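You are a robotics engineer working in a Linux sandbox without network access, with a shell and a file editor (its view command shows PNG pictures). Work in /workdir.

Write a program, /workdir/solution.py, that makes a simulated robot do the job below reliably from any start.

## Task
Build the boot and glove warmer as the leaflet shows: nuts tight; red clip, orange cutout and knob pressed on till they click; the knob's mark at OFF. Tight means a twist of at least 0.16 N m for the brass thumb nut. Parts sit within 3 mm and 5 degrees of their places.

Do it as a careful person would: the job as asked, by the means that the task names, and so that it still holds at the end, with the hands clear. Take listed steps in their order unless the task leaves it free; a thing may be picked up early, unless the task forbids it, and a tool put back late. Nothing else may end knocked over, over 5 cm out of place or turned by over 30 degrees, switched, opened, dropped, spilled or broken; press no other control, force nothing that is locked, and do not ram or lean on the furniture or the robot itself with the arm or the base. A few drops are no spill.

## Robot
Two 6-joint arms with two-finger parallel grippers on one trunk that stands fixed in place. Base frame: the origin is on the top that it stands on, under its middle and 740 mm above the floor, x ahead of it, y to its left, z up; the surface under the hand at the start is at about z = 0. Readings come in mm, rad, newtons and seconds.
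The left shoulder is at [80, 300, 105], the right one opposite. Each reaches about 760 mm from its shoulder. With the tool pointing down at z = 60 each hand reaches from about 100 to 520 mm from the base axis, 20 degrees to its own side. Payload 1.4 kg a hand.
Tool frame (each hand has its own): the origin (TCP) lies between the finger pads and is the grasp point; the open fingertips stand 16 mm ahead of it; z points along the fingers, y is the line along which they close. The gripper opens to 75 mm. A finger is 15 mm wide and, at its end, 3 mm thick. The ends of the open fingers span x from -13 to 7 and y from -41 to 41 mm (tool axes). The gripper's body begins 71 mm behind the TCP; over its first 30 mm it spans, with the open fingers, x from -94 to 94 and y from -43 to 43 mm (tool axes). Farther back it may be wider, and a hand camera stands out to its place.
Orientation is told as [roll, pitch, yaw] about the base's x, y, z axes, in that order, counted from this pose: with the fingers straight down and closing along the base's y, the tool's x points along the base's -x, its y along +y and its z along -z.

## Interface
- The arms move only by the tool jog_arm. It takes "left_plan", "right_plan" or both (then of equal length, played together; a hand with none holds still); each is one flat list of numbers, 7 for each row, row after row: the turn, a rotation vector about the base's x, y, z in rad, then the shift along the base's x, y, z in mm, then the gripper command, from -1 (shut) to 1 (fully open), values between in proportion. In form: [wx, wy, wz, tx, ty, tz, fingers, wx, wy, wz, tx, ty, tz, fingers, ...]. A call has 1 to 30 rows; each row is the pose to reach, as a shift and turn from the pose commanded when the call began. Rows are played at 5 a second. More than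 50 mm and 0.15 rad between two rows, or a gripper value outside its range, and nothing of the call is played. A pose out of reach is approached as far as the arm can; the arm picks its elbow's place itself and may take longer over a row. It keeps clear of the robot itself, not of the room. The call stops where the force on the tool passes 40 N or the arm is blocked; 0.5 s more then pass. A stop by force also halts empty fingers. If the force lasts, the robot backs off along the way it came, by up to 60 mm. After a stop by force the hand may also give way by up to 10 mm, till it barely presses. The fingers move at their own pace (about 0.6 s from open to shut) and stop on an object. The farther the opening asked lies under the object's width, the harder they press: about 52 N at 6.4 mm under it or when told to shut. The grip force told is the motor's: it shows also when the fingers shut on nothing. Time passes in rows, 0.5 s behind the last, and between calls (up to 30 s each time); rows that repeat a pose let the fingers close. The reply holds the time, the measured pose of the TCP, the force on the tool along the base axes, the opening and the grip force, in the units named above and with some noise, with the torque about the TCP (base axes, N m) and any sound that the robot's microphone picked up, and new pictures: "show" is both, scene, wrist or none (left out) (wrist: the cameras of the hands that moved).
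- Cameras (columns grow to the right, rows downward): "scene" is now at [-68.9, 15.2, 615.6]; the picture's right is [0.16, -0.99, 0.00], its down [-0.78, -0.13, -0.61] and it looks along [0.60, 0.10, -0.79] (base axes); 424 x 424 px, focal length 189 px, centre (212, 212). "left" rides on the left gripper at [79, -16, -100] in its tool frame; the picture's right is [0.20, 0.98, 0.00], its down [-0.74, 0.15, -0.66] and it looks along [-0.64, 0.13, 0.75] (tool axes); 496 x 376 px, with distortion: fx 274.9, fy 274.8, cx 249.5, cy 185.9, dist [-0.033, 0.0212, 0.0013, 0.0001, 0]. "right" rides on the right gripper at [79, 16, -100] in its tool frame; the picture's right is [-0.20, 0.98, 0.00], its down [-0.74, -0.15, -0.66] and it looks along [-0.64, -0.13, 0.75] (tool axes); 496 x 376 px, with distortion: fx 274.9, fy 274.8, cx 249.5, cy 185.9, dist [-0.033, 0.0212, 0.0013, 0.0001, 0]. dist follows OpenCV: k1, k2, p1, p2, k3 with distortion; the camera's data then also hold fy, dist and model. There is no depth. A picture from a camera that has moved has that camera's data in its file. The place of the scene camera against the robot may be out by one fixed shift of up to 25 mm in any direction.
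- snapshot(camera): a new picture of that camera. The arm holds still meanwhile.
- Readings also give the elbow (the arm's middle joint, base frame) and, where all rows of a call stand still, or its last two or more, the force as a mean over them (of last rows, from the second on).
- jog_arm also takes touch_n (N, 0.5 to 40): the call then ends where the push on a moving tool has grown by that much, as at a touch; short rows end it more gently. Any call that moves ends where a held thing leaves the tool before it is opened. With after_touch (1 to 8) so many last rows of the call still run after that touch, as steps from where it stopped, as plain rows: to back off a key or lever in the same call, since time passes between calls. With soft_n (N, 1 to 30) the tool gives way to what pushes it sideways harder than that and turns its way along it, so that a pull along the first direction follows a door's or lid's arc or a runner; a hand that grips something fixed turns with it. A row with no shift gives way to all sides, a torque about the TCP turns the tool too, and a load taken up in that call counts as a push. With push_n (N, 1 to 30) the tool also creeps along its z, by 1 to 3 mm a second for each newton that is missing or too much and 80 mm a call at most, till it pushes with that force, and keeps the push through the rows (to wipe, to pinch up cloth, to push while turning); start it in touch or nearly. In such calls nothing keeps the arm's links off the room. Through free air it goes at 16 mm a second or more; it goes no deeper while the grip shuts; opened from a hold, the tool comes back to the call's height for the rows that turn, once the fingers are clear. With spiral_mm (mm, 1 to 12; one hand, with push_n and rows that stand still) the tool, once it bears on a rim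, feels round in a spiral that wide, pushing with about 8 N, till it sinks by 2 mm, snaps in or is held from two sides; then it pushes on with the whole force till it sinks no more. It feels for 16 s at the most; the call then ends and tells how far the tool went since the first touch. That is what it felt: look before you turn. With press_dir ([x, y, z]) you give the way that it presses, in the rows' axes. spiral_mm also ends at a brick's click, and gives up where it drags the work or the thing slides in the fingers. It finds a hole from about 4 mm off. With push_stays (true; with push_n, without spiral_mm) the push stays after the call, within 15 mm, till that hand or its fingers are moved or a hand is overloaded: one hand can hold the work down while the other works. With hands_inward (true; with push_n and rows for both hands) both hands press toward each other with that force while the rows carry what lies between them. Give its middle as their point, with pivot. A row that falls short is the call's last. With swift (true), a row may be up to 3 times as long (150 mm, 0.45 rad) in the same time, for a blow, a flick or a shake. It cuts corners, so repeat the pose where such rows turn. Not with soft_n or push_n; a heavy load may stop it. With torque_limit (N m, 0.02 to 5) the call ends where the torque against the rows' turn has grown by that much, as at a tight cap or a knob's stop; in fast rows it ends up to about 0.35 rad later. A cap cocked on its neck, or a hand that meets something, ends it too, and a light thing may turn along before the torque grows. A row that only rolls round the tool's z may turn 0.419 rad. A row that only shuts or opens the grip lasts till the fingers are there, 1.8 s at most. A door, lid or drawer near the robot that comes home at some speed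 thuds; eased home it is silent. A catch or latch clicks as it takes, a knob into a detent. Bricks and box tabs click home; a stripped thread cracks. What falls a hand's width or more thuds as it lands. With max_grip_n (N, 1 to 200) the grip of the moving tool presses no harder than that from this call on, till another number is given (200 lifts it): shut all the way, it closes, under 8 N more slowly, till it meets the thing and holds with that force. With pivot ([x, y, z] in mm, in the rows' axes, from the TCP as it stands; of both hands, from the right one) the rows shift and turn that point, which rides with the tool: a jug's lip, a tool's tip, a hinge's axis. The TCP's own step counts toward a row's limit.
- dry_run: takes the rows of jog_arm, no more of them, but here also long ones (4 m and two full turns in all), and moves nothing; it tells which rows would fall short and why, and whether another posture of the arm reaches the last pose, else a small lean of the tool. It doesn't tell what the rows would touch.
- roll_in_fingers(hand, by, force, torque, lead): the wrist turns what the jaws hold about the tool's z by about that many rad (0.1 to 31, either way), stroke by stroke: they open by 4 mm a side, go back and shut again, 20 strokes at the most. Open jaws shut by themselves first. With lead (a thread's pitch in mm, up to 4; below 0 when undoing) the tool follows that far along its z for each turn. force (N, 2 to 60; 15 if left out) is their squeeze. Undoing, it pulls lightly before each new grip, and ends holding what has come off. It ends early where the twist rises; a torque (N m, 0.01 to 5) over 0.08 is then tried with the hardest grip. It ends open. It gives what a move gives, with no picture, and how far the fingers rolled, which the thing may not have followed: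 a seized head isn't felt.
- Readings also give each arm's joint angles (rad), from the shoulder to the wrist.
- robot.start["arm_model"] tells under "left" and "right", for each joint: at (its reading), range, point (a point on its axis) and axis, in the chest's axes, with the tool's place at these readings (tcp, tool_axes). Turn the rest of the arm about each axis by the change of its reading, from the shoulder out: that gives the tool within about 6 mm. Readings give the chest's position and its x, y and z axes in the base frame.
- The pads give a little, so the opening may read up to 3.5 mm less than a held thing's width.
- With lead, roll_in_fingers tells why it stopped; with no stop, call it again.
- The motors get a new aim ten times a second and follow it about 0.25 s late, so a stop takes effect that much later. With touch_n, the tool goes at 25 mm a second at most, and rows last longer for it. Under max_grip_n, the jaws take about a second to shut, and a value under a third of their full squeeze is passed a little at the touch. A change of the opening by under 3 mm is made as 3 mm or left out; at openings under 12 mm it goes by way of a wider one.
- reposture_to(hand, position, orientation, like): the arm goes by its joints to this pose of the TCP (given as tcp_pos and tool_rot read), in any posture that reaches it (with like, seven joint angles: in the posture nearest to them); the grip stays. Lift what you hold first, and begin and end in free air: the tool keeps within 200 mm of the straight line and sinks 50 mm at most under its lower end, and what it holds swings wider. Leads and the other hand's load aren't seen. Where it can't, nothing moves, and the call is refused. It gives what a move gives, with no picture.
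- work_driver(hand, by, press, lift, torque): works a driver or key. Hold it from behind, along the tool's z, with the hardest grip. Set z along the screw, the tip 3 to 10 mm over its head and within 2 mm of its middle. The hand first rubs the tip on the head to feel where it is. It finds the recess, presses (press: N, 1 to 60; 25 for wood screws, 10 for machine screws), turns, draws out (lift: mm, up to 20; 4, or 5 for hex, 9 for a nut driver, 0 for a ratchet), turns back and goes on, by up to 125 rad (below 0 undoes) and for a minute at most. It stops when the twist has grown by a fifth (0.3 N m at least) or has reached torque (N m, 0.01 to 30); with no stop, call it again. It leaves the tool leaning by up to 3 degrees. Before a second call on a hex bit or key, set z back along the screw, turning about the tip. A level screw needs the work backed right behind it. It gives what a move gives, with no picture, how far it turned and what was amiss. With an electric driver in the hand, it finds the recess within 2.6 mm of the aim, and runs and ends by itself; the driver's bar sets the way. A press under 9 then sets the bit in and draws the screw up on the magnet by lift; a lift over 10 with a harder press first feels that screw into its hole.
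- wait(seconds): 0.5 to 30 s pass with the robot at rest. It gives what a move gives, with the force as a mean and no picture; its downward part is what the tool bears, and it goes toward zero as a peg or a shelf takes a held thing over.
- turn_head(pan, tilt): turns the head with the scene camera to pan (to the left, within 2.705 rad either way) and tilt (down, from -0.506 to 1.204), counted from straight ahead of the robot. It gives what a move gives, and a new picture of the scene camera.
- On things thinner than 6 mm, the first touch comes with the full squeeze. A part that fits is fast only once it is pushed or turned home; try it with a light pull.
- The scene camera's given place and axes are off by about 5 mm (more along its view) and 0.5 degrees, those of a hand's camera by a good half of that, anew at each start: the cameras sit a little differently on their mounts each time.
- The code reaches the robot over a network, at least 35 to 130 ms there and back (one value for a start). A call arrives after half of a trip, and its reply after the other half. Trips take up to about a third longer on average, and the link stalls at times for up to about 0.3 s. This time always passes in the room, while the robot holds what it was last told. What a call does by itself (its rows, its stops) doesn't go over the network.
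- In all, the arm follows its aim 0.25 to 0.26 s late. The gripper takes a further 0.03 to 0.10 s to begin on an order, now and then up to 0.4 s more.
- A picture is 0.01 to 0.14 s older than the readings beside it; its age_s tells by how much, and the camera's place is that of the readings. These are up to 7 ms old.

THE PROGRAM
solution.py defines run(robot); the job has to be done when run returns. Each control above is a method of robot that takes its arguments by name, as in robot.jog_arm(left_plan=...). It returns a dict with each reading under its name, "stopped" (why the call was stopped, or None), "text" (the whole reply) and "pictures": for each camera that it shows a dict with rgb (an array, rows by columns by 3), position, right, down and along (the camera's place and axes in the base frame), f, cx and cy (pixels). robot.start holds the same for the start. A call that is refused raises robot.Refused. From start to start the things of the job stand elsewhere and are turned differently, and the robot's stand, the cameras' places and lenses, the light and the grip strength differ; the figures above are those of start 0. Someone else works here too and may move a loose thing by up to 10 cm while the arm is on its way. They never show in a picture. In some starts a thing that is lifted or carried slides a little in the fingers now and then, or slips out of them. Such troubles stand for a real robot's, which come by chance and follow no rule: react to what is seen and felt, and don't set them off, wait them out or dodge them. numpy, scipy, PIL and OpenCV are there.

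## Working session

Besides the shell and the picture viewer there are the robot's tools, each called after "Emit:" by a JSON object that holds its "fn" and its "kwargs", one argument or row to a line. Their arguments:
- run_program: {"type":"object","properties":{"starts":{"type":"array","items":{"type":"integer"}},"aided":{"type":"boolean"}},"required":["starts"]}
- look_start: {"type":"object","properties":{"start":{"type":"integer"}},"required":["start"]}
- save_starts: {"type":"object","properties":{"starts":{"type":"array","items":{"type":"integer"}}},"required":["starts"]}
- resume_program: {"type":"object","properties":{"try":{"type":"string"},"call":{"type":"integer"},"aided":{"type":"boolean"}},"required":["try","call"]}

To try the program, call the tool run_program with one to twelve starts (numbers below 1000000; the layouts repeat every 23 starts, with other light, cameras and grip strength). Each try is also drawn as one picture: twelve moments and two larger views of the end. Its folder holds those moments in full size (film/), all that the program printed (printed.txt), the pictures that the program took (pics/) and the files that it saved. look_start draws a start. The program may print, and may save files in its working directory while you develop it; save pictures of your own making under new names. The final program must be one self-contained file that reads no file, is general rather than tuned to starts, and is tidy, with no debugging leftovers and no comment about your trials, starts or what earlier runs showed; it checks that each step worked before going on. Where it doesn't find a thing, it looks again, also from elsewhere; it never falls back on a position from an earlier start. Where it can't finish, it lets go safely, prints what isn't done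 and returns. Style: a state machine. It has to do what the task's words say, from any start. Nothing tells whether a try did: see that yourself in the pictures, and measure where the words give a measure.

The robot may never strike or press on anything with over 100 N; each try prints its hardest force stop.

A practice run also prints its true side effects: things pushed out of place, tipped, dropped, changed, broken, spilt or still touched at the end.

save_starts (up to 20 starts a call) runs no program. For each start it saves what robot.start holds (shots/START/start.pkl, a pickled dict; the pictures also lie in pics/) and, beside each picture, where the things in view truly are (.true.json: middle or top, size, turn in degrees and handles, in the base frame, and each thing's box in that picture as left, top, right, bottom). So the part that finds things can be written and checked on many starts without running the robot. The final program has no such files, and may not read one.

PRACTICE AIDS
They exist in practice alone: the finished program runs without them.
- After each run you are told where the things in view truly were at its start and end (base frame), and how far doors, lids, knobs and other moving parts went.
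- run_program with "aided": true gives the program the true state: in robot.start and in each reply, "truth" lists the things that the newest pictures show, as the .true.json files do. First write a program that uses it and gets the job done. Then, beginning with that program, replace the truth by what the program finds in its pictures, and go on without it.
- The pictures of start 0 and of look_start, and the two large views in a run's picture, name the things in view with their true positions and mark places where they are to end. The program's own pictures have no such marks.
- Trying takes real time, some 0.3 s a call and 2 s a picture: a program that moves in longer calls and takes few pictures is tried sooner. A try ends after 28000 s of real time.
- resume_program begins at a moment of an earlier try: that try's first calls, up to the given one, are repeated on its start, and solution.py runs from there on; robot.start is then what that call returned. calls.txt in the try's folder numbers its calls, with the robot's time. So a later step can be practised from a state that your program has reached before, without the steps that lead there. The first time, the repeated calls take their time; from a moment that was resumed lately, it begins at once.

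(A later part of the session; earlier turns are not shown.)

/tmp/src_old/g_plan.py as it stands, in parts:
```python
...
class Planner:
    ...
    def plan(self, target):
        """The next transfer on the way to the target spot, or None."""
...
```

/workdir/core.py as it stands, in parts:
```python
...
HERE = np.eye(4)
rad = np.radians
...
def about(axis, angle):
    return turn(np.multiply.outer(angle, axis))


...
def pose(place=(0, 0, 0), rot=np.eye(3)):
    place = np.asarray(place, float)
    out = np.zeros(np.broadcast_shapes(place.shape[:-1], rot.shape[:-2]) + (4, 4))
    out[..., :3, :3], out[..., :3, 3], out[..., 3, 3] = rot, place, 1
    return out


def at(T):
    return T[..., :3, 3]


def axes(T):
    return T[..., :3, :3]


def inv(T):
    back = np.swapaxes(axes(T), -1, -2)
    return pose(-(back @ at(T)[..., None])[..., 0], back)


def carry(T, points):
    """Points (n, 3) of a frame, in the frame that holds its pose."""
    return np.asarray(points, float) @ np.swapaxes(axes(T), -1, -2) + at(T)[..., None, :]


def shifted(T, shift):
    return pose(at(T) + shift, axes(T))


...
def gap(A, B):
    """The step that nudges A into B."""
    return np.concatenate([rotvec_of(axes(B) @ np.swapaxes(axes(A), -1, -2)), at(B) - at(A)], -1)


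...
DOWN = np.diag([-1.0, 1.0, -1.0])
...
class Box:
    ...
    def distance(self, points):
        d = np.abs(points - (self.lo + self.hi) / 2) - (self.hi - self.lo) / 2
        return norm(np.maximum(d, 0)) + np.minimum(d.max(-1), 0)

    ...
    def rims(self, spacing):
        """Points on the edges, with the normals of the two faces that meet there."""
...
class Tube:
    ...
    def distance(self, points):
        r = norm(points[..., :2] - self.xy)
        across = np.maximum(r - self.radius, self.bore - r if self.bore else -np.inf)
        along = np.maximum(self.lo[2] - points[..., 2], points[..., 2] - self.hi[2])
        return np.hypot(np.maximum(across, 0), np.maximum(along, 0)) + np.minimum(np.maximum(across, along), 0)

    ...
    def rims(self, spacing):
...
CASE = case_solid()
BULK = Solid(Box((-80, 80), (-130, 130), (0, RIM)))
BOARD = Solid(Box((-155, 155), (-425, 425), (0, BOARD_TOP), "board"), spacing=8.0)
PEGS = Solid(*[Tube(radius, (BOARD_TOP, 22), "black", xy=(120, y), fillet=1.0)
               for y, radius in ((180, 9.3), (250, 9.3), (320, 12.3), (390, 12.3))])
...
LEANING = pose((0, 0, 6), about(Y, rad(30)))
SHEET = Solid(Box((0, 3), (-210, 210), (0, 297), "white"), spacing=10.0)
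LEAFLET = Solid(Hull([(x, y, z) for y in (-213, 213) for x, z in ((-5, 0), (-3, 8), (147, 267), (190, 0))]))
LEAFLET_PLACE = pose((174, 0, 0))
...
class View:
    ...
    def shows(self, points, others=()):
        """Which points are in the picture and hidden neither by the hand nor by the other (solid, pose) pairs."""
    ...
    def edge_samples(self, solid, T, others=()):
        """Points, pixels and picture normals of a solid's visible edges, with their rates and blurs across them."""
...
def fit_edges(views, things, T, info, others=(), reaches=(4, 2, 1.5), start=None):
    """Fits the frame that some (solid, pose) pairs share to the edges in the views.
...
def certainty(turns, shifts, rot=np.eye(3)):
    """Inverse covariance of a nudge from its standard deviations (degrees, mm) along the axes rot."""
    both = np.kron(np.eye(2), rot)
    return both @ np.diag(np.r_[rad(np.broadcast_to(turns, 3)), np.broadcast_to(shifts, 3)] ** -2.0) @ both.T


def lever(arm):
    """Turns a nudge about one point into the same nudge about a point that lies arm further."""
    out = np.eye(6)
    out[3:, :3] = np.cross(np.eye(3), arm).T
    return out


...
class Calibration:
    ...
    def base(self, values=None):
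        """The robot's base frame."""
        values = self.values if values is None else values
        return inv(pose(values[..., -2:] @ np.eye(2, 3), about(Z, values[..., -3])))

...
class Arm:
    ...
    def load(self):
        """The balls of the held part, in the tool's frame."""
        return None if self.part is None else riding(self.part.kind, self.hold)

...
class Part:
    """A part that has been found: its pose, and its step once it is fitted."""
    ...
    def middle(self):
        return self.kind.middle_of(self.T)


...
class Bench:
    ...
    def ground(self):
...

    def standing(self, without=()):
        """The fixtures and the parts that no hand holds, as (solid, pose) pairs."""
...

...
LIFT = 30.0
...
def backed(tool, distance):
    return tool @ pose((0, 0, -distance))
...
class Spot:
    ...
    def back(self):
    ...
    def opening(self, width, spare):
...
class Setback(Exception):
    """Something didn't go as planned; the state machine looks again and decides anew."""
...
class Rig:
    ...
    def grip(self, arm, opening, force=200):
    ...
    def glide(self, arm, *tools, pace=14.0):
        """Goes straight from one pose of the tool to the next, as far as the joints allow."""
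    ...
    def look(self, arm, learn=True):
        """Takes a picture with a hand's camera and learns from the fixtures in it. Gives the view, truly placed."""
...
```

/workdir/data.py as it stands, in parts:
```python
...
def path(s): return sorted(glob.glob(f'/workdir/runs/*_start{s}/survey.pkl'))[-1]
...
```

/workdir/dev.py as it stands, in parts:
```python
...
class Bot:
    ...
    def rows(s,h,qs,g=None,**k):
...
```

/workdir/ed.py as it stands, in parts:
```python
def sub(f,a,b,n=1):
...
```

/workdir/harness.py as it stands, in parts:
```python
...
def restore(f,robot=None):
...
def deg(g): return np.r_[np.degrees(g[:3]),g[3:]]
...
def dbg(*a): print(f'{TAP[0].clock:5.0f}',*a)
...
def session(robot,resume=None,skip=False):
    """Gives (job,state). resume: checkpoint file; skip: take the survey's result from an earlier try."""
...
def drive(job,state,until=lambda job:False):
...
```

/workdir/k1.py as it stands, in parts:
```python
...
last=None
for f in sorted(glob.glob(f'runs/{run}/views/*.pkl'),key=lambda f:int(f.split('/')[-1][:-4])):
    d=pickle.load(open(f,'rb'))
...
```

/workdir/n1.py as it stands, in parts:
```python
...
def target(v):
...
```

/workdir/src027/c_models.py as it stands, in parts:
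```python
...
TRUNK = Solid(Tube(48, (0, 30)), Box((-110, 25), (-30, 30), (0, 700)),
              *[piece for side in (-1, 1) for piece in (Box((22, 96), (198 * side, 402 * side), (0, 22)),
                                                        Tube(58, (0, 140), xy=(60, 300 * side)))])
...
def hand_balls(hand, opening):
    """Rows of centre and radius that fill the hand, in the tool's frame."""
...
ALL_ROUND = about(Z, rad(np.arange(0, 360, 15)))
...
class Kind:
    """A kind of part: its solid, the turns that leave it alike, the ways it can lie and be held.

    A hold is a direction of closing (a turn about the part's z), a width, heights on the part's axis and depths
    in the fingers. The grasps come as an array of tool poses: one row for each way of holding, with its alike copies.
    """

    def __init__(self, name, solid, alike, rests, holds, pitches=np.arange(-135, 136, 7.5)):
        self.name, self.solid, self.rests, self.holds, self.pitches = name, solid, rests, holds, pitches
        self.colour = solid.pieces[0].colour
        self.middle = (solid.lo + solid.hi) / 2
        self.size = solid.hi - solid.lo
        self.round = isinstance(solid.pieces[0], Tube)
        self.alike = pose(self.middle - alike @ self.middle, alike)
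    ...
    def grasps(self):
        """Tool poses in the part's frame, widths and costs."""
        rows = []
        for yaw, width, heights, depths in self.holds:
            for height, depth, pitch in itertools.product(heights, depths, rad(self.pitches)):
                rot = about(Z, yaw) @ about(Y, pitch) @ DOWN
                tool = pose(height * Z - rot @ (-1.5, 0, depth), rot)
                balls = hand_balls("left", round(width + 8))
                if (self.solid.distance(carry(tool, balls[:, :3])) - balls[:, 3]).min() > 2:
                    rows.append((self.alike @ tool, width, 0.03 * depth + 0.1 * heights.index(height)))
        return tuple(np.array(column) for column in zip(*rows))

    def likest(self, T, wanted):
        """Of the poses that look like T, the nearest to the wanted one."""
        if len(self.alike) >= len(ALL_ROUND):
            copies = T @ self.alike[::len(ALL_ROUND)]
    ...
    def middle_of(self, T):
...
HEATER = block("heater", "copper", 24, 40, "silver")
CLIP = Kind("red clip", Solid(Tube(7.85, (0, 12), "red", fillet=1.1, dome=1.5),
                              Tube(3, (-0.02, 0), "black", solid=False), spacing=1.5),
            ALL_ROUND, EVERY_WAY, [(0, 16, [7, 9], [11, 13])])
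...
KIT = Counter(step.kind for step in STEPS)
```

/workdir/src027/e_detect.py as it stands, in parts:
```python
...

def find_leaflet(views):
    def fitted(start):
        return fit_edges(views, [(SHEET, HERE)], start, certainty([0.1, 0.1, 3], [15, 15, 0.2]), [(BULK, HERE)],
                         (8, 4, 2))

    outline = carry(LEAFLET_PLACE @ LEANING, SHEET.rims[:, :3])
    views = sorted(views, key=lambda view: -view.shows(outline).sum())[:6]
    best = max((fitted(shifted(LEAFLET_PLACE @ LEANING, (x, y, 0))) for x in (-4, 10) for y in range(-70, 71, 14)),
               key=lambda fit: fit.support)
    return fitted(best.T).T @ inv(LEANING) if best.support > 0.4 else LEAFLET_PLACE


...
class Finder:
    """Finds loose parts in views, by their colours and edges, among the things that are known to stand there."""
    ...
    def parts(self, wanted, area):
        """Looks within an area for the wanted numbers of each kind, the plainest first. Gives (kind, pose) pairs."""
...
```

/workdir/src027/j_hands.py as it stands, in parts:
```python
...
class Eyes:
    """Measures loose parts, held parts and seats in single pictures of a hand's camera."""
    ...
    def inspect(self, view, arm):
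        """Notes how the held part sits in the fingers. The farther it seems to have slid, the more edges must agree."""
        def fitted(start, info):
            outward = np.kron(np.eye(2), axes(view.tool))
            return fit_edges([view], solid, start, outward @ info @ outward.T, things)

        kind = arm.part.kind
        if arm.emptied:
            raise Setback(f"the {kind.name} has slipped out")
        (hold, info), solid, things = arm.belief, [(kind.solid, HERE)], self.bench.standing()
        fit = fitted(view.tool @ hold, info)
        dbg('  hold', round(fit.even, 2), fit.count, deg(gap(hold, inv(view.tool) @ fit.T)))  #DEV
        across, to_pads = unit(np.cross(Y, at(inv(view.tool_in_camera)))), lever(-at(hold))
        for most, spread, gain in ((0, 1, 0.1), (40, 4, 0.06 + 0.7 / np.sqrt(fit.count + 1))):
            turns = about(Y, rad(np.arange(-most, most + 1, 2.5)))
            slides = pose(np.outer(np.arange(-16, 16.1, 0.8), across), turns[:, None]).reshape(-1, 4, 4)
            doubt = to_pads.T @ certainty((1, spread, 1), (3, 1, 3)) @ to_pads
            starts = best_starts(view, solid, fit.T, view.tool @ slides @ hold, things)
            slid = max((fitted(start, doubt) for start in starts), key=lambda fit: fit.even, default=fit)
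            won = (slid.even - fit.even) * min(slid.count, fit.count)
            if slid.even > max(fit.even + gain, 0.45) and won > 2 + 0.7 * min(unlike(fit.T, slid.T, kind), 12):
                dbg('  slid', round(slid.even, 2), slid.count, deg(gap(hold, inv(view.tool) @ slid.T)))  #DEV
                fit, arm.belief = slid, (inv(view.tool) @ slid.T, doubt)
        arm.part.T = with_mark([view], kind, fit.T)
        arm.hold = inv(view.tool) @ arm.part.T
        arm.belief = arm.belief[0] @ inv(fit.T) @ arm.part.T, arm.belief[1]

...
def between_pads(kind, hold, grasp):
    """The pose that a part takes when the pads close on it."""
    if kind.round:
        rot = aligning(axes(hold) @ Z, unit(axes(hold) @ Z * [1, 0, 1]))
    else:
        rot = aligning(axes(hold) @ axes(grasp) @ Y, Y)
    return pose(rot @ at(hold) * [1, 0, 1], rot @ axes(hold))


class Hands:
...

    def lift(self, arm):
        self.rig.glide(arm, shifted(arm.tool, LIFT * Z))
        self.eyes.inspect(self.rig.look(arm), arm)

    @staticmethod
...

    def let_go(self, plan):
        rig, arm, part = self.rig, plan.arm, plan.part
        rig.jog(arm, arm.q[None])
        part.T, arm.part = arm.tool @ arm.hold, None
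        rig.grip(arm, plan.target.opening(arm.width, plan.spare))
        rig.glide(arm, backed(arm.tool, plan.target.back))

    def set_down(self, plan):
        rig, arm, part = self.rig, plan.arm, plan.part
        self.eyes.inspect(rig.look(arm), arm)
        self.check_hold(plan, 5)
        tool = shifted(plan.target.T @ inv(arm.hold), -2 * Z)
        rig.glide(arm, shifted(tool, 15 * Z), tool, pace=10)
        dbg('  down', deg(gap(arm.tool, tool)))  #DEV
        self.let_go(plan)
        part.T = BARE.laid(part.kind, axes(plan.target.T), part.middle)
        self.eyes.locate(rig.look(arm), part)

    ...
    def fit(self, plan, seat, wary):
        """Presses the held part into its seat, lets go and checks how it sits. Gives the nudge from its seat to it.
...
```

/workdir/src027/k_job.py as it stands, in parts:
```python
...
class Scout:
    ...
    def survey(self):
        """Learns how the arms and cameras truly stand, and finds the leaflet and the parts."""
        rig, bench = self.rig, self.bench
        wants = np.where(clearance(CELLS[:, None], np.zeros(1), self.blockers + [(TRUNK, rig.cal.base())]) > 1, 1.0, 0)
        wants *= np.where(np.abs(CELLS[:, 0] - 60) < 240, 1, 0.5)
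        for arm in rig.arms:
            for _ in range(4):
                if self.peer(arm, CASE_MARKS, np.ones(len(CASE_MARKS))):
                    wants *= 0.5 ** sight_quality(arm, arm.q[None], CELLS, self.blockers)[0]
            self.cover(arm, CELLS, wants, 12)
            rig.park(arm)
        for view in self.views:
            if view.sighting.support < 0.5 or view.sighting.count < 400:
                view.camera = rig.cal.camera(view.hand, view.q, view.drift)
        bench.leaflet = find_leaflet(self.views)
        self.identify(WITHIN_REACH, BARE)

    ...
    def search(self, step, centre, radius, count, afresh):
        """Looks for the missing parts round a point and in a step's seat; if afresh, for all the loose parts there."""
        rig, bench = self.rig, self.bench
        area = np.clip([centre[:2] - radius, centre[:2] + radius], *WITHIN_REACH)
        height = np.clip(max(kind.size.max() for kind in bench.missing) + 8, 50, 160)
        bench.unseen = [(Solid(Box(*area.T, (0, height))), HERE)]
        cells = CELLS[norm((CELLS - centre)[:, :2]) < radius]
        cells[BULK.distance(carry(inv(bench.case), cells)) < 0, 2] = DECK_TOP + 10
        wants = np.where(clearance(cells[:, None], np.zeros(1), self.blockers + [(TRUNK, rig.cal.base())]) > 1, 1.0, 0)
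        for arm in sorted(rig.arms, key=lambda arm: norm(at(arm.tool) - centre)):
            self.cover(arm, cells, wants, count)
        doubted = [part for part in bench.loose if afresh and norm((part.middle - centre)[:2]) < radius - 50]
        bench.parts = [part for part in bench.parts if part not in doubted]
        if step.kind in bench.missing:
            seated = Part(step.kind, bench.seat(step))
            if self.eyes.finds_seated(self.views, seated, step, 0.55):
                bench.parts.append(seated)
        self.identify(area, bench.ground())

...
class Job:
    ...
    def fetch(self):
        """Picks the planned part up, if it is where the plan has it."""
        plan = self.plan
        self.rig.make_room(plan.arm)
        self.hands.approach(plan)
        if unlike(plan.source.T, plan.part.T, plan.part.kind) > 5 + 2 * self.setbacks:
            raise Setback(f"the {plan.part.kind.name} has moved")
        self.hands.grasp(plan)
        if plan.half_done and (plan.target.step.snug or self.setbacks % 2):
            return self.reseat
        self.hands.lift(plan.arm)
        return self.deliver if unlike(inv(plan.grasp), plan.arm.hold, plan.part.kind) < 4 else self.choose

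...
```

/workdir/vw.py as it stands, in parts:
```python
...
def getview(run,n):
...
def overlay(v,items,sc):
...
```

View /workdir/v/m.png

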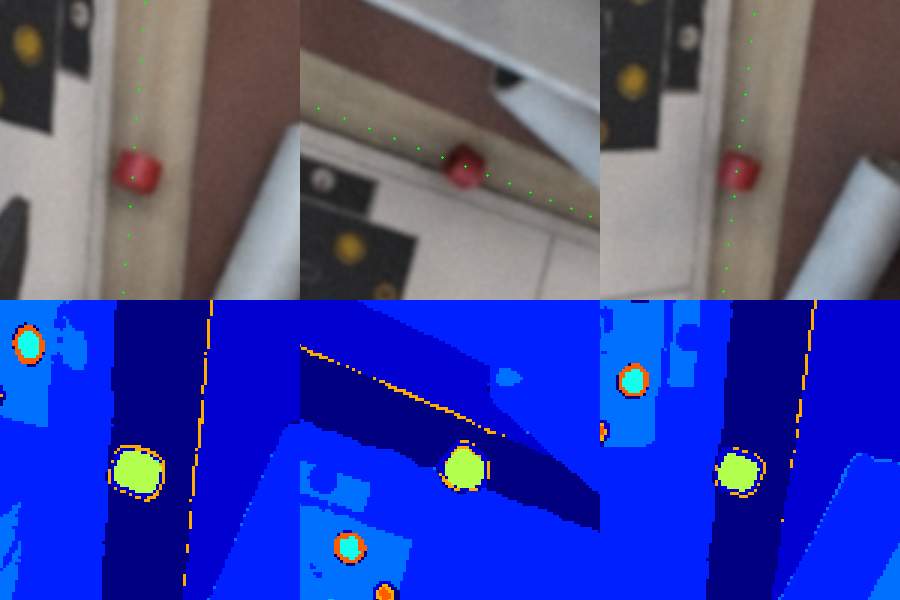

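```bash
cd /workdir && cat > q4.py <<'EOF'
from vw import *
import harness,json
for s in range(48,60):
    job=harness.restore(f'ck/{s}.pkl')[0];b=job.bench
    L=s%23;tr=None
    names={}
    for f in glob.glob(f'shots/{L}/pics/*.true.json')+glob.glob(f'shots/{L}/*.true.json'):
        j=json.load(open(f));j=j if isinstance(j,list) else j.get('things',j)
        for t in j: names[t['name']]=t
    lf=[t for n,t in names.items() if 'leaf' in n or 'stand' in n];bd=[t for n,t in names.items() if 'board' in n]
    print(s,harness.deg(gap(LEAFLET_PLACE,b.leaflet)),[(t['name'],t['centre'],t.get('size'),t.get('yaw',t.get('turn_deg'))) for t in lf+bd])
print(names.keys()); print(list(names.values())[0])
EOF
python3 q4.py
```

```text
48 [ 0.1  0.   0.2 -5.6 -0.2  0. ] []
49 [ 0.   0.   0.6  3.1  7.8 -0.2] []
50 [-0.2 -0.1 -0.2  2.1 11.4  0.2] []
51 [ 0.1 -0.   0.1 -5.8  0.1 -0.2] []
52 [-0.2 -0.1 -0.3 -5.8  0.3  0.2] []
53 [-0.  -0.1  1.   1.3 10.1  0.4] []
54 [ -0.2  -0.2  -0.5  -3.2 -15.4   0.3] []
55 [-0.1  0.1 -0.  -1.5 -7.6 -0.1] []
56 [ 0.1 -0.1  0.2  2.1 53.8  0.2] []
57 [ -0.   -0.1  -1.7   1.2 -32.7  -0. ] []
58 [ 0.1 -0.1  0.1 -5.5 -0.1  0.1] []
59 [ -0.1  -0.1   0.9  -1.  -35.3   0.3] [('brown parts board', [345.0, 205.0, 11.0], [850.0, 310.0, 22.0], -90.0)]
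dict_keys(['white fan wheel', 'copper heater block', 'green dust filter', 'black charcoal filter', 'black warmer deck', 'long air pipe', 'yellow glove nozzle', 'blue boot nozzle', 'short air pipe', 'orange thermal cutout', 'brass thumb nut', 'white timer knob', 'brown parts board'])
{'name': 'white fan wheel', 'centre': [445.0, 5.0, 20.0], 'size': [56.0, 56.0, 28.0], 'yaw': -90.0, 'tilt': 0, 'foot_top_z': [6.0, 34.0]}
```

```bash
cd /workdir && cat > q5.py <<'EOF'
from vw import *
import harness
ims=[]
for s in map(int,sys.argv[1:]):
    run=f'027_start{s}';b=harness.restore(f'ck/{s}.pkl')[0].bench
    ns=sorted(int(os.path.basename(f)[:-4]) for f in glob.glob(f'runs/{run}/views/*.pkl'));ns=[n for n in ns if n<70]
    views=[getview(run,n) for n in ns]
    outline=carry(LEAFLET_PLACE@LEANING,SHEET.rims[:,:3])
    views=sorted(views,key=lambda v:-v.shows(outline).sum())[:3]
    row=[]
    for v in views:
        im=v.rgb[...,::-1].copy();px=v.edge_samples(SHEET,b.leaflet@LEANING,[(BULK,HERE)])[1]
        for x,y in px: cv2.circle(im,(int(round(x)),int(round(y))),1,(0,200,0),-1)
        cv2.putText(im,f'{s} {v.d["support"]:.2f} {v.d["count"]}',(4,14),0,.5,(0,255,255));row.append(im)
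    ims.append(np.hstack(row))
cv2.imwrite('v/m.png',np.vstack(ims))
EOF
python3 q5.py 53 48 56
```

```text
(no output)
```

View /workdir/v/m.png

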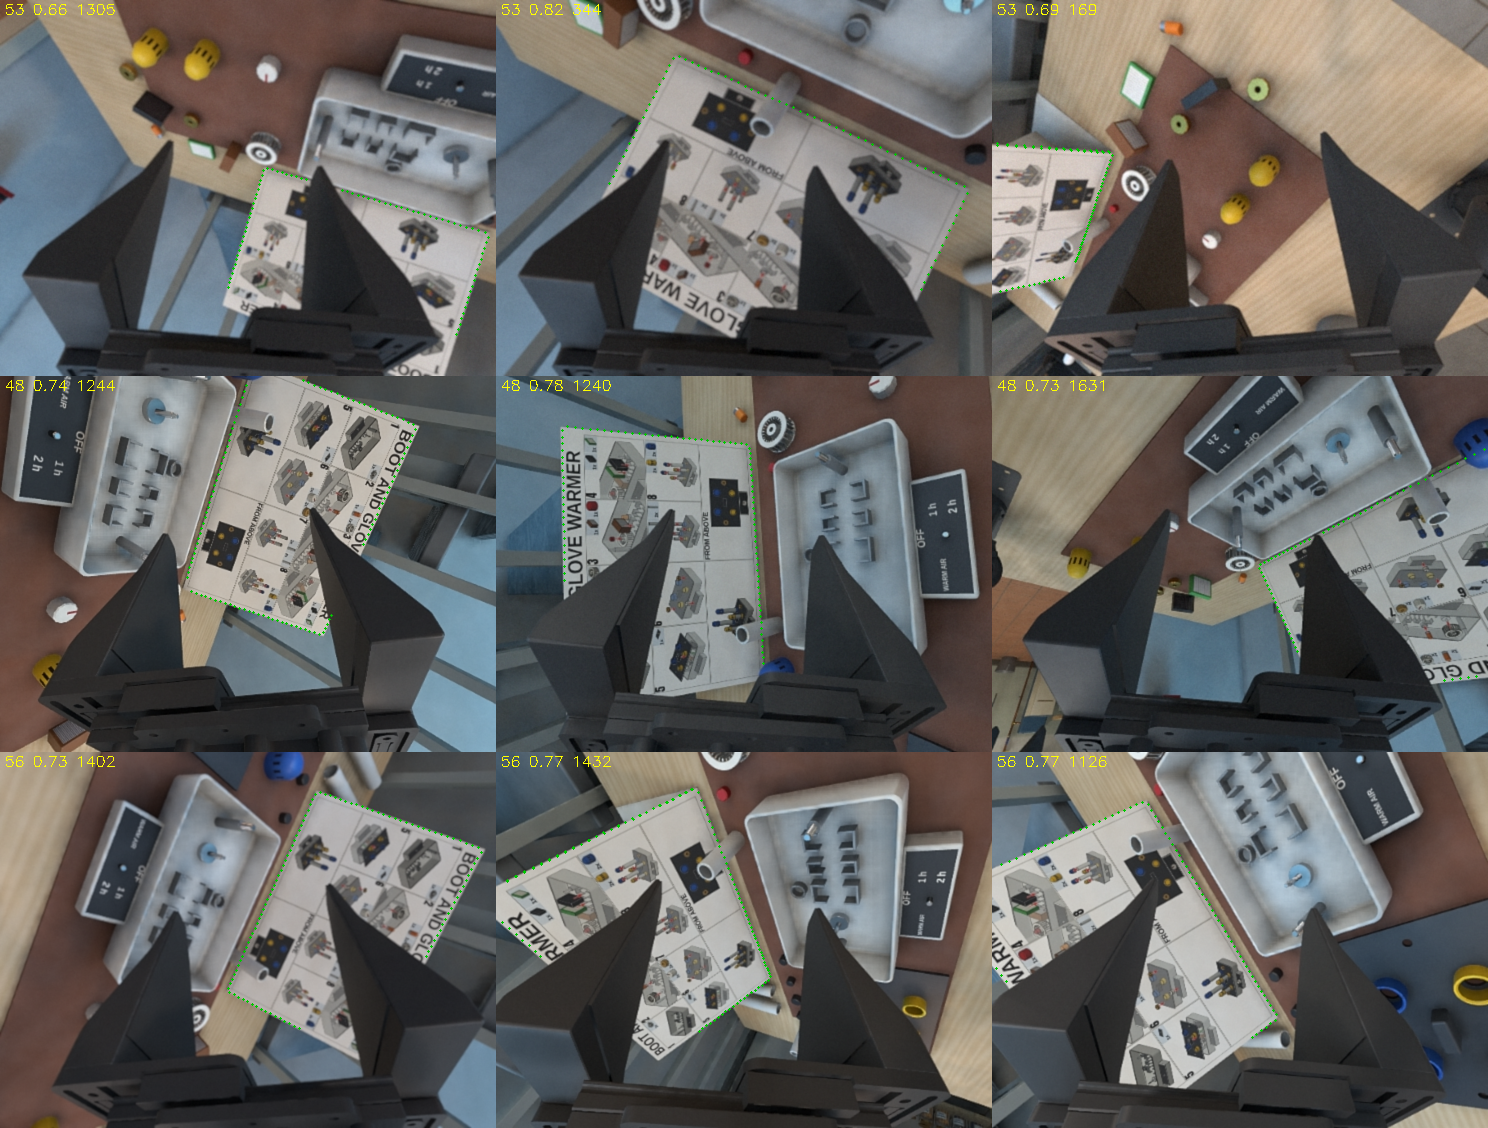

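```bash
cd /workdir && cat > q6.py <<'EOF'
from vw import *
run=sys.argv[1]
ns=sorted(int(os.path.basename(f)[:-4]) for f in glob.glob(f'runs/{run}/views/*.pkl'))
for n in ns:
    if n<70: continue
    v=getview(run,n);L=v.d['leaflet']@LEANING
    if v.d['count']<200: continue
    others=[(BULK,HERE)]+[(k.solid,T) for k,T in v.parts]
    fits=[fit_edges([v],[(SHEET,HERE)],shifted(L,(x,0,0)),certainty([0.1,0.1,3],[15,15,0.2]),others,(8,4,2)) for x in (0,10)]
    f=max(fits,key=lambda f:f.support)
    if f.count>35 and f.support>0.6: print(n,round(f.support,2),f.count,np.r_[np.degrees(gap(L,f.T)[2]),gap(L,f.T)[3:5]].round(1))
EOF
python3 q6.py 027_start53 | awk '{printf "%s | ", $0} NR%3==0{print ""}' | head -24; sed -n '232,246p' runs/027_start53/log.txt | cut -c1-200
```

```text
98 0.92 52 [ -0.  -12.5 -12. ] | 103 0.86 56 [0.2 5.6 4.6] | 114 0.95 52 [-0.1 -0.2  0.5] | 
171 0.98 39 [ 0.2 -0.7 -0.1] | 174 0.77 62 [-0.   0.1  0.4] | 177 0.97 41 [-0.   0.8  1. ] | 
182 0.97 54 [ 0.2 -0.2  0.3] | 184 0.97 39 [ 0.2  0.  -0.6] | 187 0.98 42 [0.  0.3 0.2] | 
189 0.98 37 [ 0.2 -0.5  0.5] | 192 0.93 49 [ 0.2 -0.2 -0.5] | 194 0.93 65 [-0.   0.1  0.6] | 
196 0.83 102 [-0.   0.7 -1. ] | 198 0.97 55 [ 0.2  0.  -0.3] | 219 0.87 69 [ 0.   0.6 -0. ] | 
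239 0.94 58 [ 0.  -0.  -0.1] | 248 0.92 42 [-0.1 -0.7  1.1] | 252 0.96 72 [-0.1  0.2  0.8] | 
264 0.93 77 [-0.1  0.3 -0.5] | 270 0.86 38 [ 0.   0.5 -0.2] | 324 0.96 65 [ 1.1  8.3 -1.2] | 
326 0.99 39 [ 1.1  8.1 -0.2] | 328 0.99 44 [ 1.2  7.9 -0.3] | 330 0.95 67 [ 1.1  7.8 -0.6] | 
332 0.97 47 [ 0.9  7.6 -0.8] | 342 0.99 39 [ 1.4  7.4 -0.6] | 345 0.7 87 [0.5 9.1 9.8] | 
350 0.93 50 [ 1.1  8.4 -0.4] | 361 0.93 47 [ 1.1  8.2 -0.6] | 364 0.84 50 [ 1.3  8.  -0.6] | 
393 0.82 99 [ 1.2  7.8 -0.4] | 404 0.92 47 [0.7 6.9 0.7] | 407 0.94 60 [ 1.2  8.2 -0.4] | 
416 0.93 61 [ 1.2  7.8 -0.1] |   567 == choose call 259
  567 heater right c12.4 w56 t45>45 [ 123. -100.   18.]>[-205. -210.    0.] hold[-21.  -0.  36.]
  601   resync [-0.4 -0.5 -0.   2.9 -1.1  1.2] []
  606   [view 264]
  606   near ['0.80/107/0.90', '0.80/107/0.90', '0.62/93/0.90', '0.28/94/0.78', '0.59/129/0.90', '0.18/100/0.42'] 0 0.91 [-0.3 -0.1  0.6 -0.2  0.8 -0.3]
  610   trim [ 0.5 -0.8  0.9  2.3  8.3 -7.6]
  611   trim [ 0.8 -0.5  0.2  2.2  7.6 -8.3]
  612   closed 54.9 56 [ 0.1 -0.9  0.4  0.5  0.8  9. ]
  614   [view 270]
  614   hold 0.35 89 [ 0.   4.4  0.5  2.1 -1.1  1.1]
  614   slid 0.65 83 [-0.5  0.  -0.5 -6.8  0.5  3.4]
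  614 == choose call 270
  614 heater right c4.4 w56 t43>45 [120. -96.  37.]>[-205. -210.    0.] hold[-21.   1.  45.]
  614 == deliver call 270
  625   [view 273]
```

```bash
cd /workdir && python3 - <<'EOF'
from ed import sub
sub('e_detect.py','''def find_leaflet(views):
''','''def find_leaflet(views, last, span):
    """The leaflet's pose, sought up to span to either side of the last one, which stands if the views don't tell."""
''')
sub('e_detect.py','''    outline = carry(LEAFLET_PLACE @ LEANING, SHEET.rims[:, :3])
''','''    outline = carry(last @ LEANING, SHEET.rims[:, :3])
''')
sub('e_detect.py','''    best = max((fitted(shifted(LEAFLET_PLACE @ LEANING, (x, y, 0))) for x in (-4, 10) for y in range(-70, 71, 14)),
               key=lambda fit: fit.support)
    return fitted(best.T).T @ inv(LEANING) if best.support > 0.4 else LEAFLET_PLACE
''','''    best = max((fitted(shifted(last @ LEANING, (x, y, 0))) for x in (-4, 10) for y in range(-span, span + 1, 14)),
               key=lambda fit: fit.support)
    return fitted(best.T).T @ inv(LEANING) if best.support * best.count > 0.4 * (best.count + 50) else last
''')
sub('k_job.py','''find_leaflet(self.views)''','''find_leaflet(self.views, LEAFLET_PLACE, 70)''')
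sub('k_job.py','''        doubted = [part for part in bench.loose if afresh''','''        bench.leaflet = find_leaflet(self.views, bench.leaflet, 0)
        dbg('  leaflet', deg(gap(LEAFLET_PLACE, bench.leaflet)))  #DEV
        doubted = [part for part in bench.loose if afresh''')
sub('j_hands.py','''        for most, spread, gain in ((0, 1, 0.1), (40, 4, 0.06 + 0.7 / np.sqrt(fit.count + 1))):
            turns = about(Y, rad(np.arange(-most, most + 1, 2.5)))
            slides = pose(np.outer(np.arange(-16, 16.1, 0.8), across), turns[:, None]).reshape(-1, 4, 4)
''','''        sinking = np.outer(np.arange(8, LIFT + 3, 0.8), -axes(view.tool)[2] * [1, 0, 1])
        shifts = np.vstack([np.outer(np.arange(-16, 16.1, 0.8), across), sinking])
        for most, spread, gain in ((0, 1, 0.1), (40, 4, 0.06 + 0.7 / np.sqrt(fit.count + 1))):
            turns = about(Y, rad(np.arange(-most, most + 1, 2.5)))
            slides = pose(shifts, turns[:, None]).reshape(-1, 4, 4)
''')
sub('j_hands.py','''    if kind.round:
        rot = aligning''','''    if kind.round and abs(axes(grasp)[2, 1]) < 0.5:
        rot = aligning''')
sub('j_hands.py','''    return pose(rot @ at(hold) * [1, 0, 1], rot @ axes(hold))
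''','''    turned = pose(rot=rot) @ hold
    return shifted(turned, -kind.middle_of(turned) * Y)
''')
sub('j_hands.py','''    def lift(self, arm):
        self.rig.glide(arm, shifted(arm.tool, LIFT * Z))
        self.eyes.inspect(self.rig.look(arm), arm)
''','''    def lift(self, plan):
        """Lifts the grasped part and looks at it. One that has sunk far in the fingers is put straight back."""
        rig, arm, part = self.rig, plan.arm, plan.part
        before = part.middle[2]
        rig.glide(arm, shifted(arm.tool, LIFT * Z))
        self.eyes.inspect(rig.look(arm), arm)
        raised = part.middle[2] - before
        dbg('  raised', round(raised, 1))  #DEV
        if (inv(plan.grasp) @ pose(part.kind.middle) - arm.hold @ pose(part.kind.middle))[:3, 3] @ axes(arm.tool)[2] > 10:
            rig.glide(arm, shifted(arm.tool, -max(raised, 0) * Z), pace=10)
            self.let_go(plan, plan.source)
            raise Setback(f"the {part.kind.name} has slid in the fingers")
''')
sub('j_hands.py','''        raised = part.middle[2] - before
        dbg('  raised', round(raised, 1))  #DEV
        if (inv(plan.grasp) @ pose(part.kind.middle) - arm.hold @ pose(part.kind.middle))[:3, 3] @ axes(arm.tool)[2] > 10:
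            rig.glide(arm, shifted(arm.tool, -max(raised, 0) * Z), pace=10)
''','''        sunk = (part.kind.middle_of(inv(plan.grasp)) - part.kind.middle_of(arm.hold)) @ axes(arm.tool)[2]
        dbg('  sunk', round(sunk, 1), round(part.middle[2] - before, 1))  #DEV
        if sunk > 10:
            rig.glide(arm, shifted(arm.tool, min(0, before - part.middle[2]) * Z), pace=10)
''')
sub('j_hands.py','''    def let_go(self, plan):''','''    def let_go(self, plan, spot):''')
sub('j_hands.py','''        rig.grip(arm, plan.target.opening(arm.width, plan.spare))
        rig.glide(arm, backed(arm.tool, plan.target.back))
''','''        rig.grip(arm, spot.opening(plan.width, plan.spare))
        rig.glide(arm, backed(arm.tool, spot.back))
''')
sub('j_hands.py','''        self.let_go(plan)
''','''        self.let_go(plan, plan.target)
''',0)
sub('k_job.py','''self.hands.lift(plan.arm)''','''self.hands.lift(plan)''')
sub('c_models.py','''                    rows.append((self.alike @ tool, width, 0.03 * depth + 0.1 * heights.index(height)))
''','''                    rows.append((self.alike @ tool, width, 0.03 * depth + 0.1 * heights.index(height)))
        if len(self.alike) == len(ALL_ROUND):
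            for rot in about(X, rad([-90, 90])) @ DOWN:
                tool = pose(self.middle - rot @ (-1.5, 0, max(8, 17.5 - self.size[0] / 2)), rot)
                rows.append((self.alike @ tool, round(self.size[2]), 2.0))
''')
sub('c_models.py','''    in the fingers. The grasps come as an array of tool poses: one row for each way of holding, with its alike copies.
''','''    in the fingers; a short round part can also be held by its ends. The grasps come as an array of tool poses:
    one row for each way of holding, with its alike copies.
''')
EOF
python3 build.py && cat > q7.py <<'EOF'
from vw import *
import harness,core
core.dbg=lambda *a:print(*a)
for k in KIT:
    g,w,p=k.grasps
    if len(k.alike)==24:
        b=hand_balls('left',int(w[-1]+8));print(k.name,len(g),w[-2:],[(k.solid.distance(carry(t[0],b[:,:3]))-b[:,3]).min().round(1) for t in g[-2:]],at(inv(g[-1,0])),k.middle_of(inv(g[-1,0])))
run='027_start53'
job=harness.restore(f'runs/{run}/ck165.pkl')[0];arm=job.rig.arms[0];v=getview(run,165);arm.hold=arm.belief[0]
job.hands.eyes.inspect(v,arm);plan=job.plan
print('sunk',(HEATER.middle_of(inv(plan.grasp))-HEATER.middle_of(arm.hold))@axes(arm.tool)[2],arm.part.middle)
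cv2.imwrite('v/m.png',overlay(v,[(HEATER.solid,arm.part.T)],2))
job=harness.restore(f'runs/{run}/ck318.pkl')[0];b=job.bench
views=[getview(run,n) for n in (322,324,326)]
L=find_leaflet(views,b.leaflet,0);print(harness.deg(gap(b.leaflet,L)));b.leaflet=L
F=Finder(views,b.standing()+[(TRUNK,job.rig.cal.base())],b.ground(),np.random.default_rng(0))
print([(k.name,k.middle_of(T),axes(T)[:,2]) for k,T in F.parts({CLIP:1},np.array([[36,-177],[296,83]]))])
EOF
python3 q7.py
```

```text
orange cutout 335 [30 30] [np.float64(4.0), np.float64(4.0)] [ -1.5 -15.    9.5] [-1.5  0.   9.5]
fan wheel 150 [28 28] [np.float64(4.0), np.float64(4.0)] [ -1.5 -14.    8. ] [-1.5  0.   8. ]
red clip 150 [12 12] [np.float64(4.0), np.float64(4.0)] [-1.5 -6.   9.7] [-1.5  0.   9.7]
thumb nut 76 [16 16] [np.float64(3.9), np.float64(3.9)] [-1.5 -8.1  8. ] [-1.5  0.   8. ]
yellow nozzle 150 [52 52] [np.float64(4.0), np.float64(4.0)] [ -1.5 -26.    8. ] [-1.5 -0.   8. ]
blue nozzle 150 [52 52] [np.float64(4.0), np.float64(4.0)] [ -1.5 -26.    8. ] [-1.5 -0.   8. ]
  hold 0.45 77 [-1.7 -2.   0.1 -1.2  1.1 -0.2]
  slid 0.86 99 [-2.2 -0.4  0.3 11.7  2.  20.8]
sunk 24.591659306361397 [ 149.1 -260.7   31.3]
[ 0.1 -0.   1.1  8.2 -1.   0.1]
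[('red clip', array([175.1, -41.6,   7.8]), array([-0.2, -1. , -0. ]))]
```

View /workdir/v/m.png

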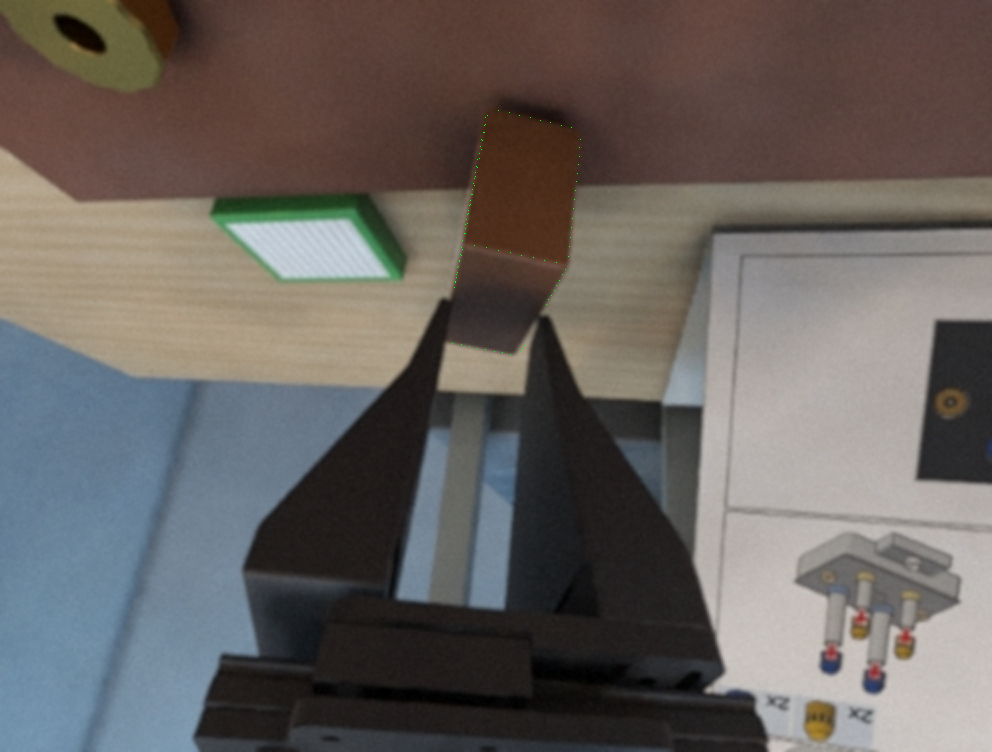

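```bash
cd /workdir && python3 - <<'EOF'
from ed import sub
sub('j_hands.py','''    def lift(self, plan):
        """Lifts the grasped part and looks at it. One that has sunk far in the fingers is put straight back."""''','''    def lift(self, plan, most):
        """Lifts the grasped part and looks at it. If it has sunk in the fingers by more than most, it is put back."""''')
sub('j_hands.py','''        if sunk > 10:''','''        if sunk > most:''')
sub('k_job.py','''self.hands.lift(plan)''','''self.hands.lift(plan, 10 + 3 * self.setbacks)''')
EOF
python3 build.py && cat > q8.py <<'EOF'
from vw import *
import harness,core,types
core.dbg=lambda *a:None
n=0
for run in sorted(glob.glob(f'runs/{sys.argv[1]}_start*')):
    run=os.path.basename(run)
    for f in sorted(glob.glob(f'runs/{run}/views/*.pkl'),key=lambda f:int(os.path.basename(f)[:-4])):
        if not pickle.load(open(f,'rb'))['held']: continue
        v=getview(run,os.path.basename(f)[:-4]);i,hold=v.d['held'];kind=v.held[0]
        things=[(CASE,v.d['case']),(BOARD,HERE),(PEGS,HERE),(LEAFLET,v.d['leaflet'])]+[(k.solid,T) for j,(k,T) in enumerate(v.parts) if j!=i]
        e=Eyes.__new__(Eyes);e.bench=types.SimpleNamespace(standing=lambda:things)
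        tp=lever(-at(hold));arm=types.SimpleNamespace(part=Part(kind,v.held[1]),emptied=False,hold=hold,belief=(hold,tp.T@certainty((1,2,1),(1,1,.8))@tp))
        e.inspect(v,arm);n+=1
        sunk=(kind.middle_of(hold)-kind.middle_of(arm.hold))@axes(v.tool)[2]
        if abs(sunk)>6: print(run,os.path.basename(f),kind.name,round(sunk,1),flush=True)
print(n)
EOF
(python3 q8.py 027 > /tmp/q8a.txt 2>&1 &) ; timeout 560 python3 q8.py 020 > /tmp/q8b.txt 2>&1; sleep 5; cat /tmp/q8a.txt /tmp/q8b.txt
```

```text
027_start50 628.pkl long pipe 9.7
027_start53 165.pkl heater 23.9
708
020_start30 279.pkl deck 6.5
020_start30 282.pkl deck 6.3
020_start40 635.pkl long pipe 18.1
020_start40 637.pkl long pipe -7.1
020_start40 640.pkl long pipe -6.3
020_start40 672.pkl long pipe -6.4
802
```

```bash
cd /workdir && cat > res.py <<'EOF'
import sys
run,call,upto=sys.argv[1:4]
open('/workdir/solution.py','w').write(f'''import sys,os
os.environ['OPENBLAS_NUM_THREADS']='1'
sys.path.insert(0,'/workdir')
from harness import *
def run(robot):
    job,state=session(robot,'/workdir/runs/{run}/ck{call}.pkl')
    drive(job,state,lambda job:fitted(job)>={upto})
''')
EOF
python3 res.py 027_start53 155 3
```

```text
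(no output)
```

Emit:
{"fn": "resume_program", "kwargs": {
  "try": "027_start53",
  "call": 155
}}

```text
start 53: the program ran to its end; ended at 400 s after 51 calls; force stops 0; side effects: none; picture: runs/028_start53/film.png
truly, at the start (base frame, mm): white fan wheel middle [445.0, 5.0, 20.0], turned -90.0 degrees; copper heater block middle [494.0, -60.0, 26.0], turned 71.0 degrees; green dust filter middle [524.0, -136.0, 6.0], turned 64.0 degrees; black charcoal filter middle [409.0, -203.0, 29.0], turned 153.0 degrees; black warmer deck middle [201.0, 503.0, 22.0], turned -103.0 degrees; long air pipe middle [415.0, 727.0, 16.0], turned -180.0 degrees; short air pipe middle [421.0, 452.0, 51.0], turned -78.0 degrees; yellow glove nozzle middle [285.0, -85.0, 32.0], turned -90.0 degrees; long air pipe middle [588.0, 562.0, 16.0], turned 89.0 degrees; blue boot nozzle middle [391.0, 392.0, 32.0], turned -87.0 degrees; short air pipe middle [486.0, 169.0, 51.0], turned -174.0 degrees; yellow glove nozzle middle [285.0, -165.0, 32.0], turned -90.0 degrees; red fan clip middle [476.0, 109.0, 12.0], turned -153.0 degrees; orange thermal cutout middle [505.0, -240.0, 8.0], turned -157.0 degrees; brass thumb nut middle [428.0, -136.0, 14.0], turned 101.0 degrees; brass thumb nut middle [356.0, -245.0, 8.0], turned 173.0 degrees
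truly, at the end (base frame, mm): white fan wheel middle [345.0, 267.0, 36.0], turned -112.0 degrees; copper heater block middle [345.0, 210.0, 32.0], turned 90.0 degrees; green dust filter middle [524.0, -136.0, 6.0], turned 64.0 degrees; black charcoal filter middle [409.0, -203.0, 29.0], turned 153.0 degrees; black warmer deck middle [201.0, 503.0, 22.0], turned -103.0 degrees; blue boot nozzle middle [350.0, 512.0, 32.0], turned -25.0 degrees; short air pipe middle [421.0, 452.0, 51.0], turned -78.0 degrees; yellow glove nozzle middle [285.0, -85.0, 32.0], turned -90.0 degrees; long air pipe middle [588.0, 562.0, 16.0], turned 89.0 degrees; blue boot nozzle middle [391.0, 392.0, 32.0], turned -87.0 degrees; short air pipe middle [486.0, 169.0, 51.0], turned -174.0 degrees; yellow glove nozzle middle [285.0, -165.0, 32.0], turned -90.0 degrees; orange thermal cutout middle [399.0, 210.0, 27.0], turned -26.0 degrees; brass thumb nut middle [428.0, -136.0, 14.0], turned 101.0 degrees; brass thumb nut middle [356.0, -245.0, 8.0], turned 173.0 degrees; white timer knob middle [285.0, 5.0, 15.0], turned -90.0 degrees
```

```bash
cd /workdir && cut -c1-190 runs/028_start53/log.txt | head -50; python3 res.py 027_start53 318 5
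```

```text
    0 == choose call 155
    0 heater left c5.0 w24 t31>30 [ 148. -266.    7.]>[ 0.  5. 12.] hold[15. -0. 35.]
  319   resync [ 0.3  1.   0.  -1.7 -0.7 -6.3] []
  324   [view 159]
  324   near ['0.77/92/0.43', '0.78/91/0.46', '0.74/94/0.45', '0.77/94/0.46', '0.25/100/0.25', '0.35/129/0.34'] 0 0.8 [ 1.3 -0.3  0.7  0.7 -0.1 -0.9]
  327   trim [ 0.1  0.4  0.2 -1.9 -0.  -0.8]
  328   trim [ 0.1  0.3  0.2 -1.6  0.2 -0.6]
  329   closed 23.4 24 [-0.1 -0.2 -0.2  1.4 -0.3  0.6]
  331 STOP ["left joints allow a turn about the tool's z of: [2.443, -1.745]", 'stopped in row 5 (left hand): the held thing left the tool; the commanded pose is now the measured one'] [-0.7
Setback: the left arm was stopped: stopped in row 5 (left hand): the held thing left the tool; the commanded pose is now the measured one
  332   resync [ 0.   0.  -0.1 -0.2 -0.3 -0.1] []
  333 == choose call 166
  338   [view 169]
  340   [view 171]
  343   [view 173]
  351   [view 177]
  353   [view 179]
  353   leaflet [-0.1 -0.2  0.9  1.5  9.8  0.5]
  353   case 0.63 383 [ 0.2 -0.   0.1 -0.  -0.3  1.1] sight 0.65 444
  353   seating 0.69 33 [ 0.6 -0.5 -0.  -0.  -0.1 -4.5]
  353   case 0.9 254 [ 0.2 -0.1  0.   0.1  0.2  0.3] sight 0.89 292
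  353   seating 0.0 0 [0. 0. 0. 0. 0. 0.]
  353   case 0.76 427 [ 0.2 -0.5  0.   0.7  0.5 -0.6] sight 0.76 493
  353   seating 0.0 0 [0.  0.  0.  0.  0.  0.6]
  353   case 0.0 0 [0. 0. 0. 0. 0. 0.] sight 0.83 50
  353   seating 0.0 0 [0. 0. 0. 0. 0. 0.]
  353   case 0.98 45 [-0.1 -0.   0.1  0.   1.5  0.5] sight 0.86 120
  353   seating 0.0 0 [0. 0. 0. 0. 0. 0.]
  353 found 5 views [('heater', array([ 146., -265.,   26.]))]
  353 == choose call 179
  353 heater left c5.0 w24 t30>30 [ 146. -265.    6.]>[ 0.  5. 12.] hold[15. -0. 35.]
  360   resync [ 0.4 -0.4  0.3  1.5  1.8  2.1] []
  365   [view 184]
  365   near ['0.79/121/0.44', '0.79/121/0.44', '0.72/129/0.44', '0.57/129/0.35', '0.35/129/0.21', '0.33/129/0.31'] 0 0.84 [ 0.1 -0.5  0.5  0.3 -0.1 -0.1]
  368   trim [ 0.5  0.5  0.1 -1.5  2.2 -0. ]
  369   trim [ 0.1  0.1  0.1 -0.5  0.1 -0.8]
  370   closed 23.4 24 [-0.1 -0.1 -0.1  0.6 -0.2  0.6]
  372   [view 190]
  372   hold 0.78 84 [-1.3 -0.6 -1.8 -0.7  1.1  0.4]
  372   sunk 0.7 28.8
  372 == deliver call 190
  376   [view 192]
  376   case 0.67 719 [ 0.  -0.1 -0.   0.1 -0.   0. ] sight 0.66 728
  376   hold 0.92 87 [ 0.4  0.9  0.1 -0.  -0.4 -0.5]
  381   [view 195]
  381   case 0.65 674 [ 0. -0.  0.  0. -0.  0.] sight 0.65 674
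  381   hold 0.8 87 [ 0.5  1.  -0.  -0.2 -0.5 -0.1]
  385   hover [ 0.1  0.4  0.1 -1.2  1.4 18.9] [0. 0. 0.]
  388   seek [ 0.2  0.2  0.2  0.2  0.9 11.9] [-2.5  0.5 -0.8]
  390   lower [-0.   0.2  0.2  0.5  0.7  3.4] [ 2.9 -1.8  0. ]
```

Emit:
{"fn": "resume_program", "kwargs": {
  "try": "027_start53",
  "call": 318
}}

```text
start 53: the program ran to its end; ended at 963 s after 114 calls; force stops 0; side effects: none; picture: runs/029_start53/film.png
truly, at the start (base frame, mm): white fan wheel middle [445.0, 5.0, 20.0], turned -90.0 degrees; copper heater block middle [494.0, -60.0, 26.0], turned 71.0 degrees; green dust filter middle [524.0, -136.0, 6.0], turned 64.0 degrees; black charcoal filter middle [409.0, -203.0, 29.0], turned 153.0 degrees; black warmer deck middle [201.0, 503.0, 22.0], turned -103.0 degrees; long air pipe middle [415.0, 727.0, 16.0], turned -180.0 degrees; short air pipe middle [421.0, 452.0, 51.0], turned -78.0 degrees; yellow glove nozzle middle [285.0, -85.0, 32.0], turned -90.0 degrees; long air pipe middle [588.0, 562.0, 16.0], turned 89.0 degrees; blue boot nozzle middle [391.0, 392.0, 32.0], turned -87.0 degrees; short air pipe middle [486.0, 169.0, 51.0], turned -174.0 degrees; yellow glove nozzle middle [285.0, -165.0, 32.0], turned -90.0 degrees; red fan clip middle [476.0, 109.0, 12.0], turned -153.0 degrees; orange thermal cutout middle [505.0, -240.0, 8.0], turned -157.0 degrees; brass thumb nut middle [428.0, -136.0, 14.0], turned 101.0 degrees; brass thumb nut middle [356.0, -245.0, 8.0], turned 173.0 degrees
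truly, at the end (base frame, mm): white fan wheel middle [345.0, 267.0, 36.0], turned -112.0 degrees; copper heater block middle [291.0, 129.0, 40.0], turned -85.0 degrees; green dust filter middle [344.0, 170.0, 35.0], turned -90.0 degrees; black charcoal filter middle [409.0, -203.0, 29.0], turned 153.0 degrees; black warmer deck middle [201.0, 503.0, 22.0], turned -103.0 degrees; long air pipe middle [415.0, 727.0, 16.0], turned -180.0 degrees; yellow glove nozzle middle [285.0, -85.0, 32.0], turned -90.0 degrees; long air pipe middle [588.0, 562.0, 16.0], turned 89.0 degrees; blue boot nozzle middle [391.0, 392.0, 32.0], turned -87.0 degrees; short air pipe middle [518.0, 110.0, 13.0], turned -179.0 degrees; yellow glove nozzle middle [285.0, -165.0, 32.0], turned -90.0 degrees; red fan clip middle [345.0, 267.0, 56.0], turned -122.0 degrees; orange thermal cutout middle [399.0, 210.0, 27.0], turned -26.0 degrees; brass thumb nut middle [428.0, -136.0, 14.0], turned 101.0 degrees; brass thumb nut middle [356.0, -245.0, 8.0], turned 173.0 degrees; white timer knob middle [285.0, 5.0, 15.0], turned -90.0 degrees
```

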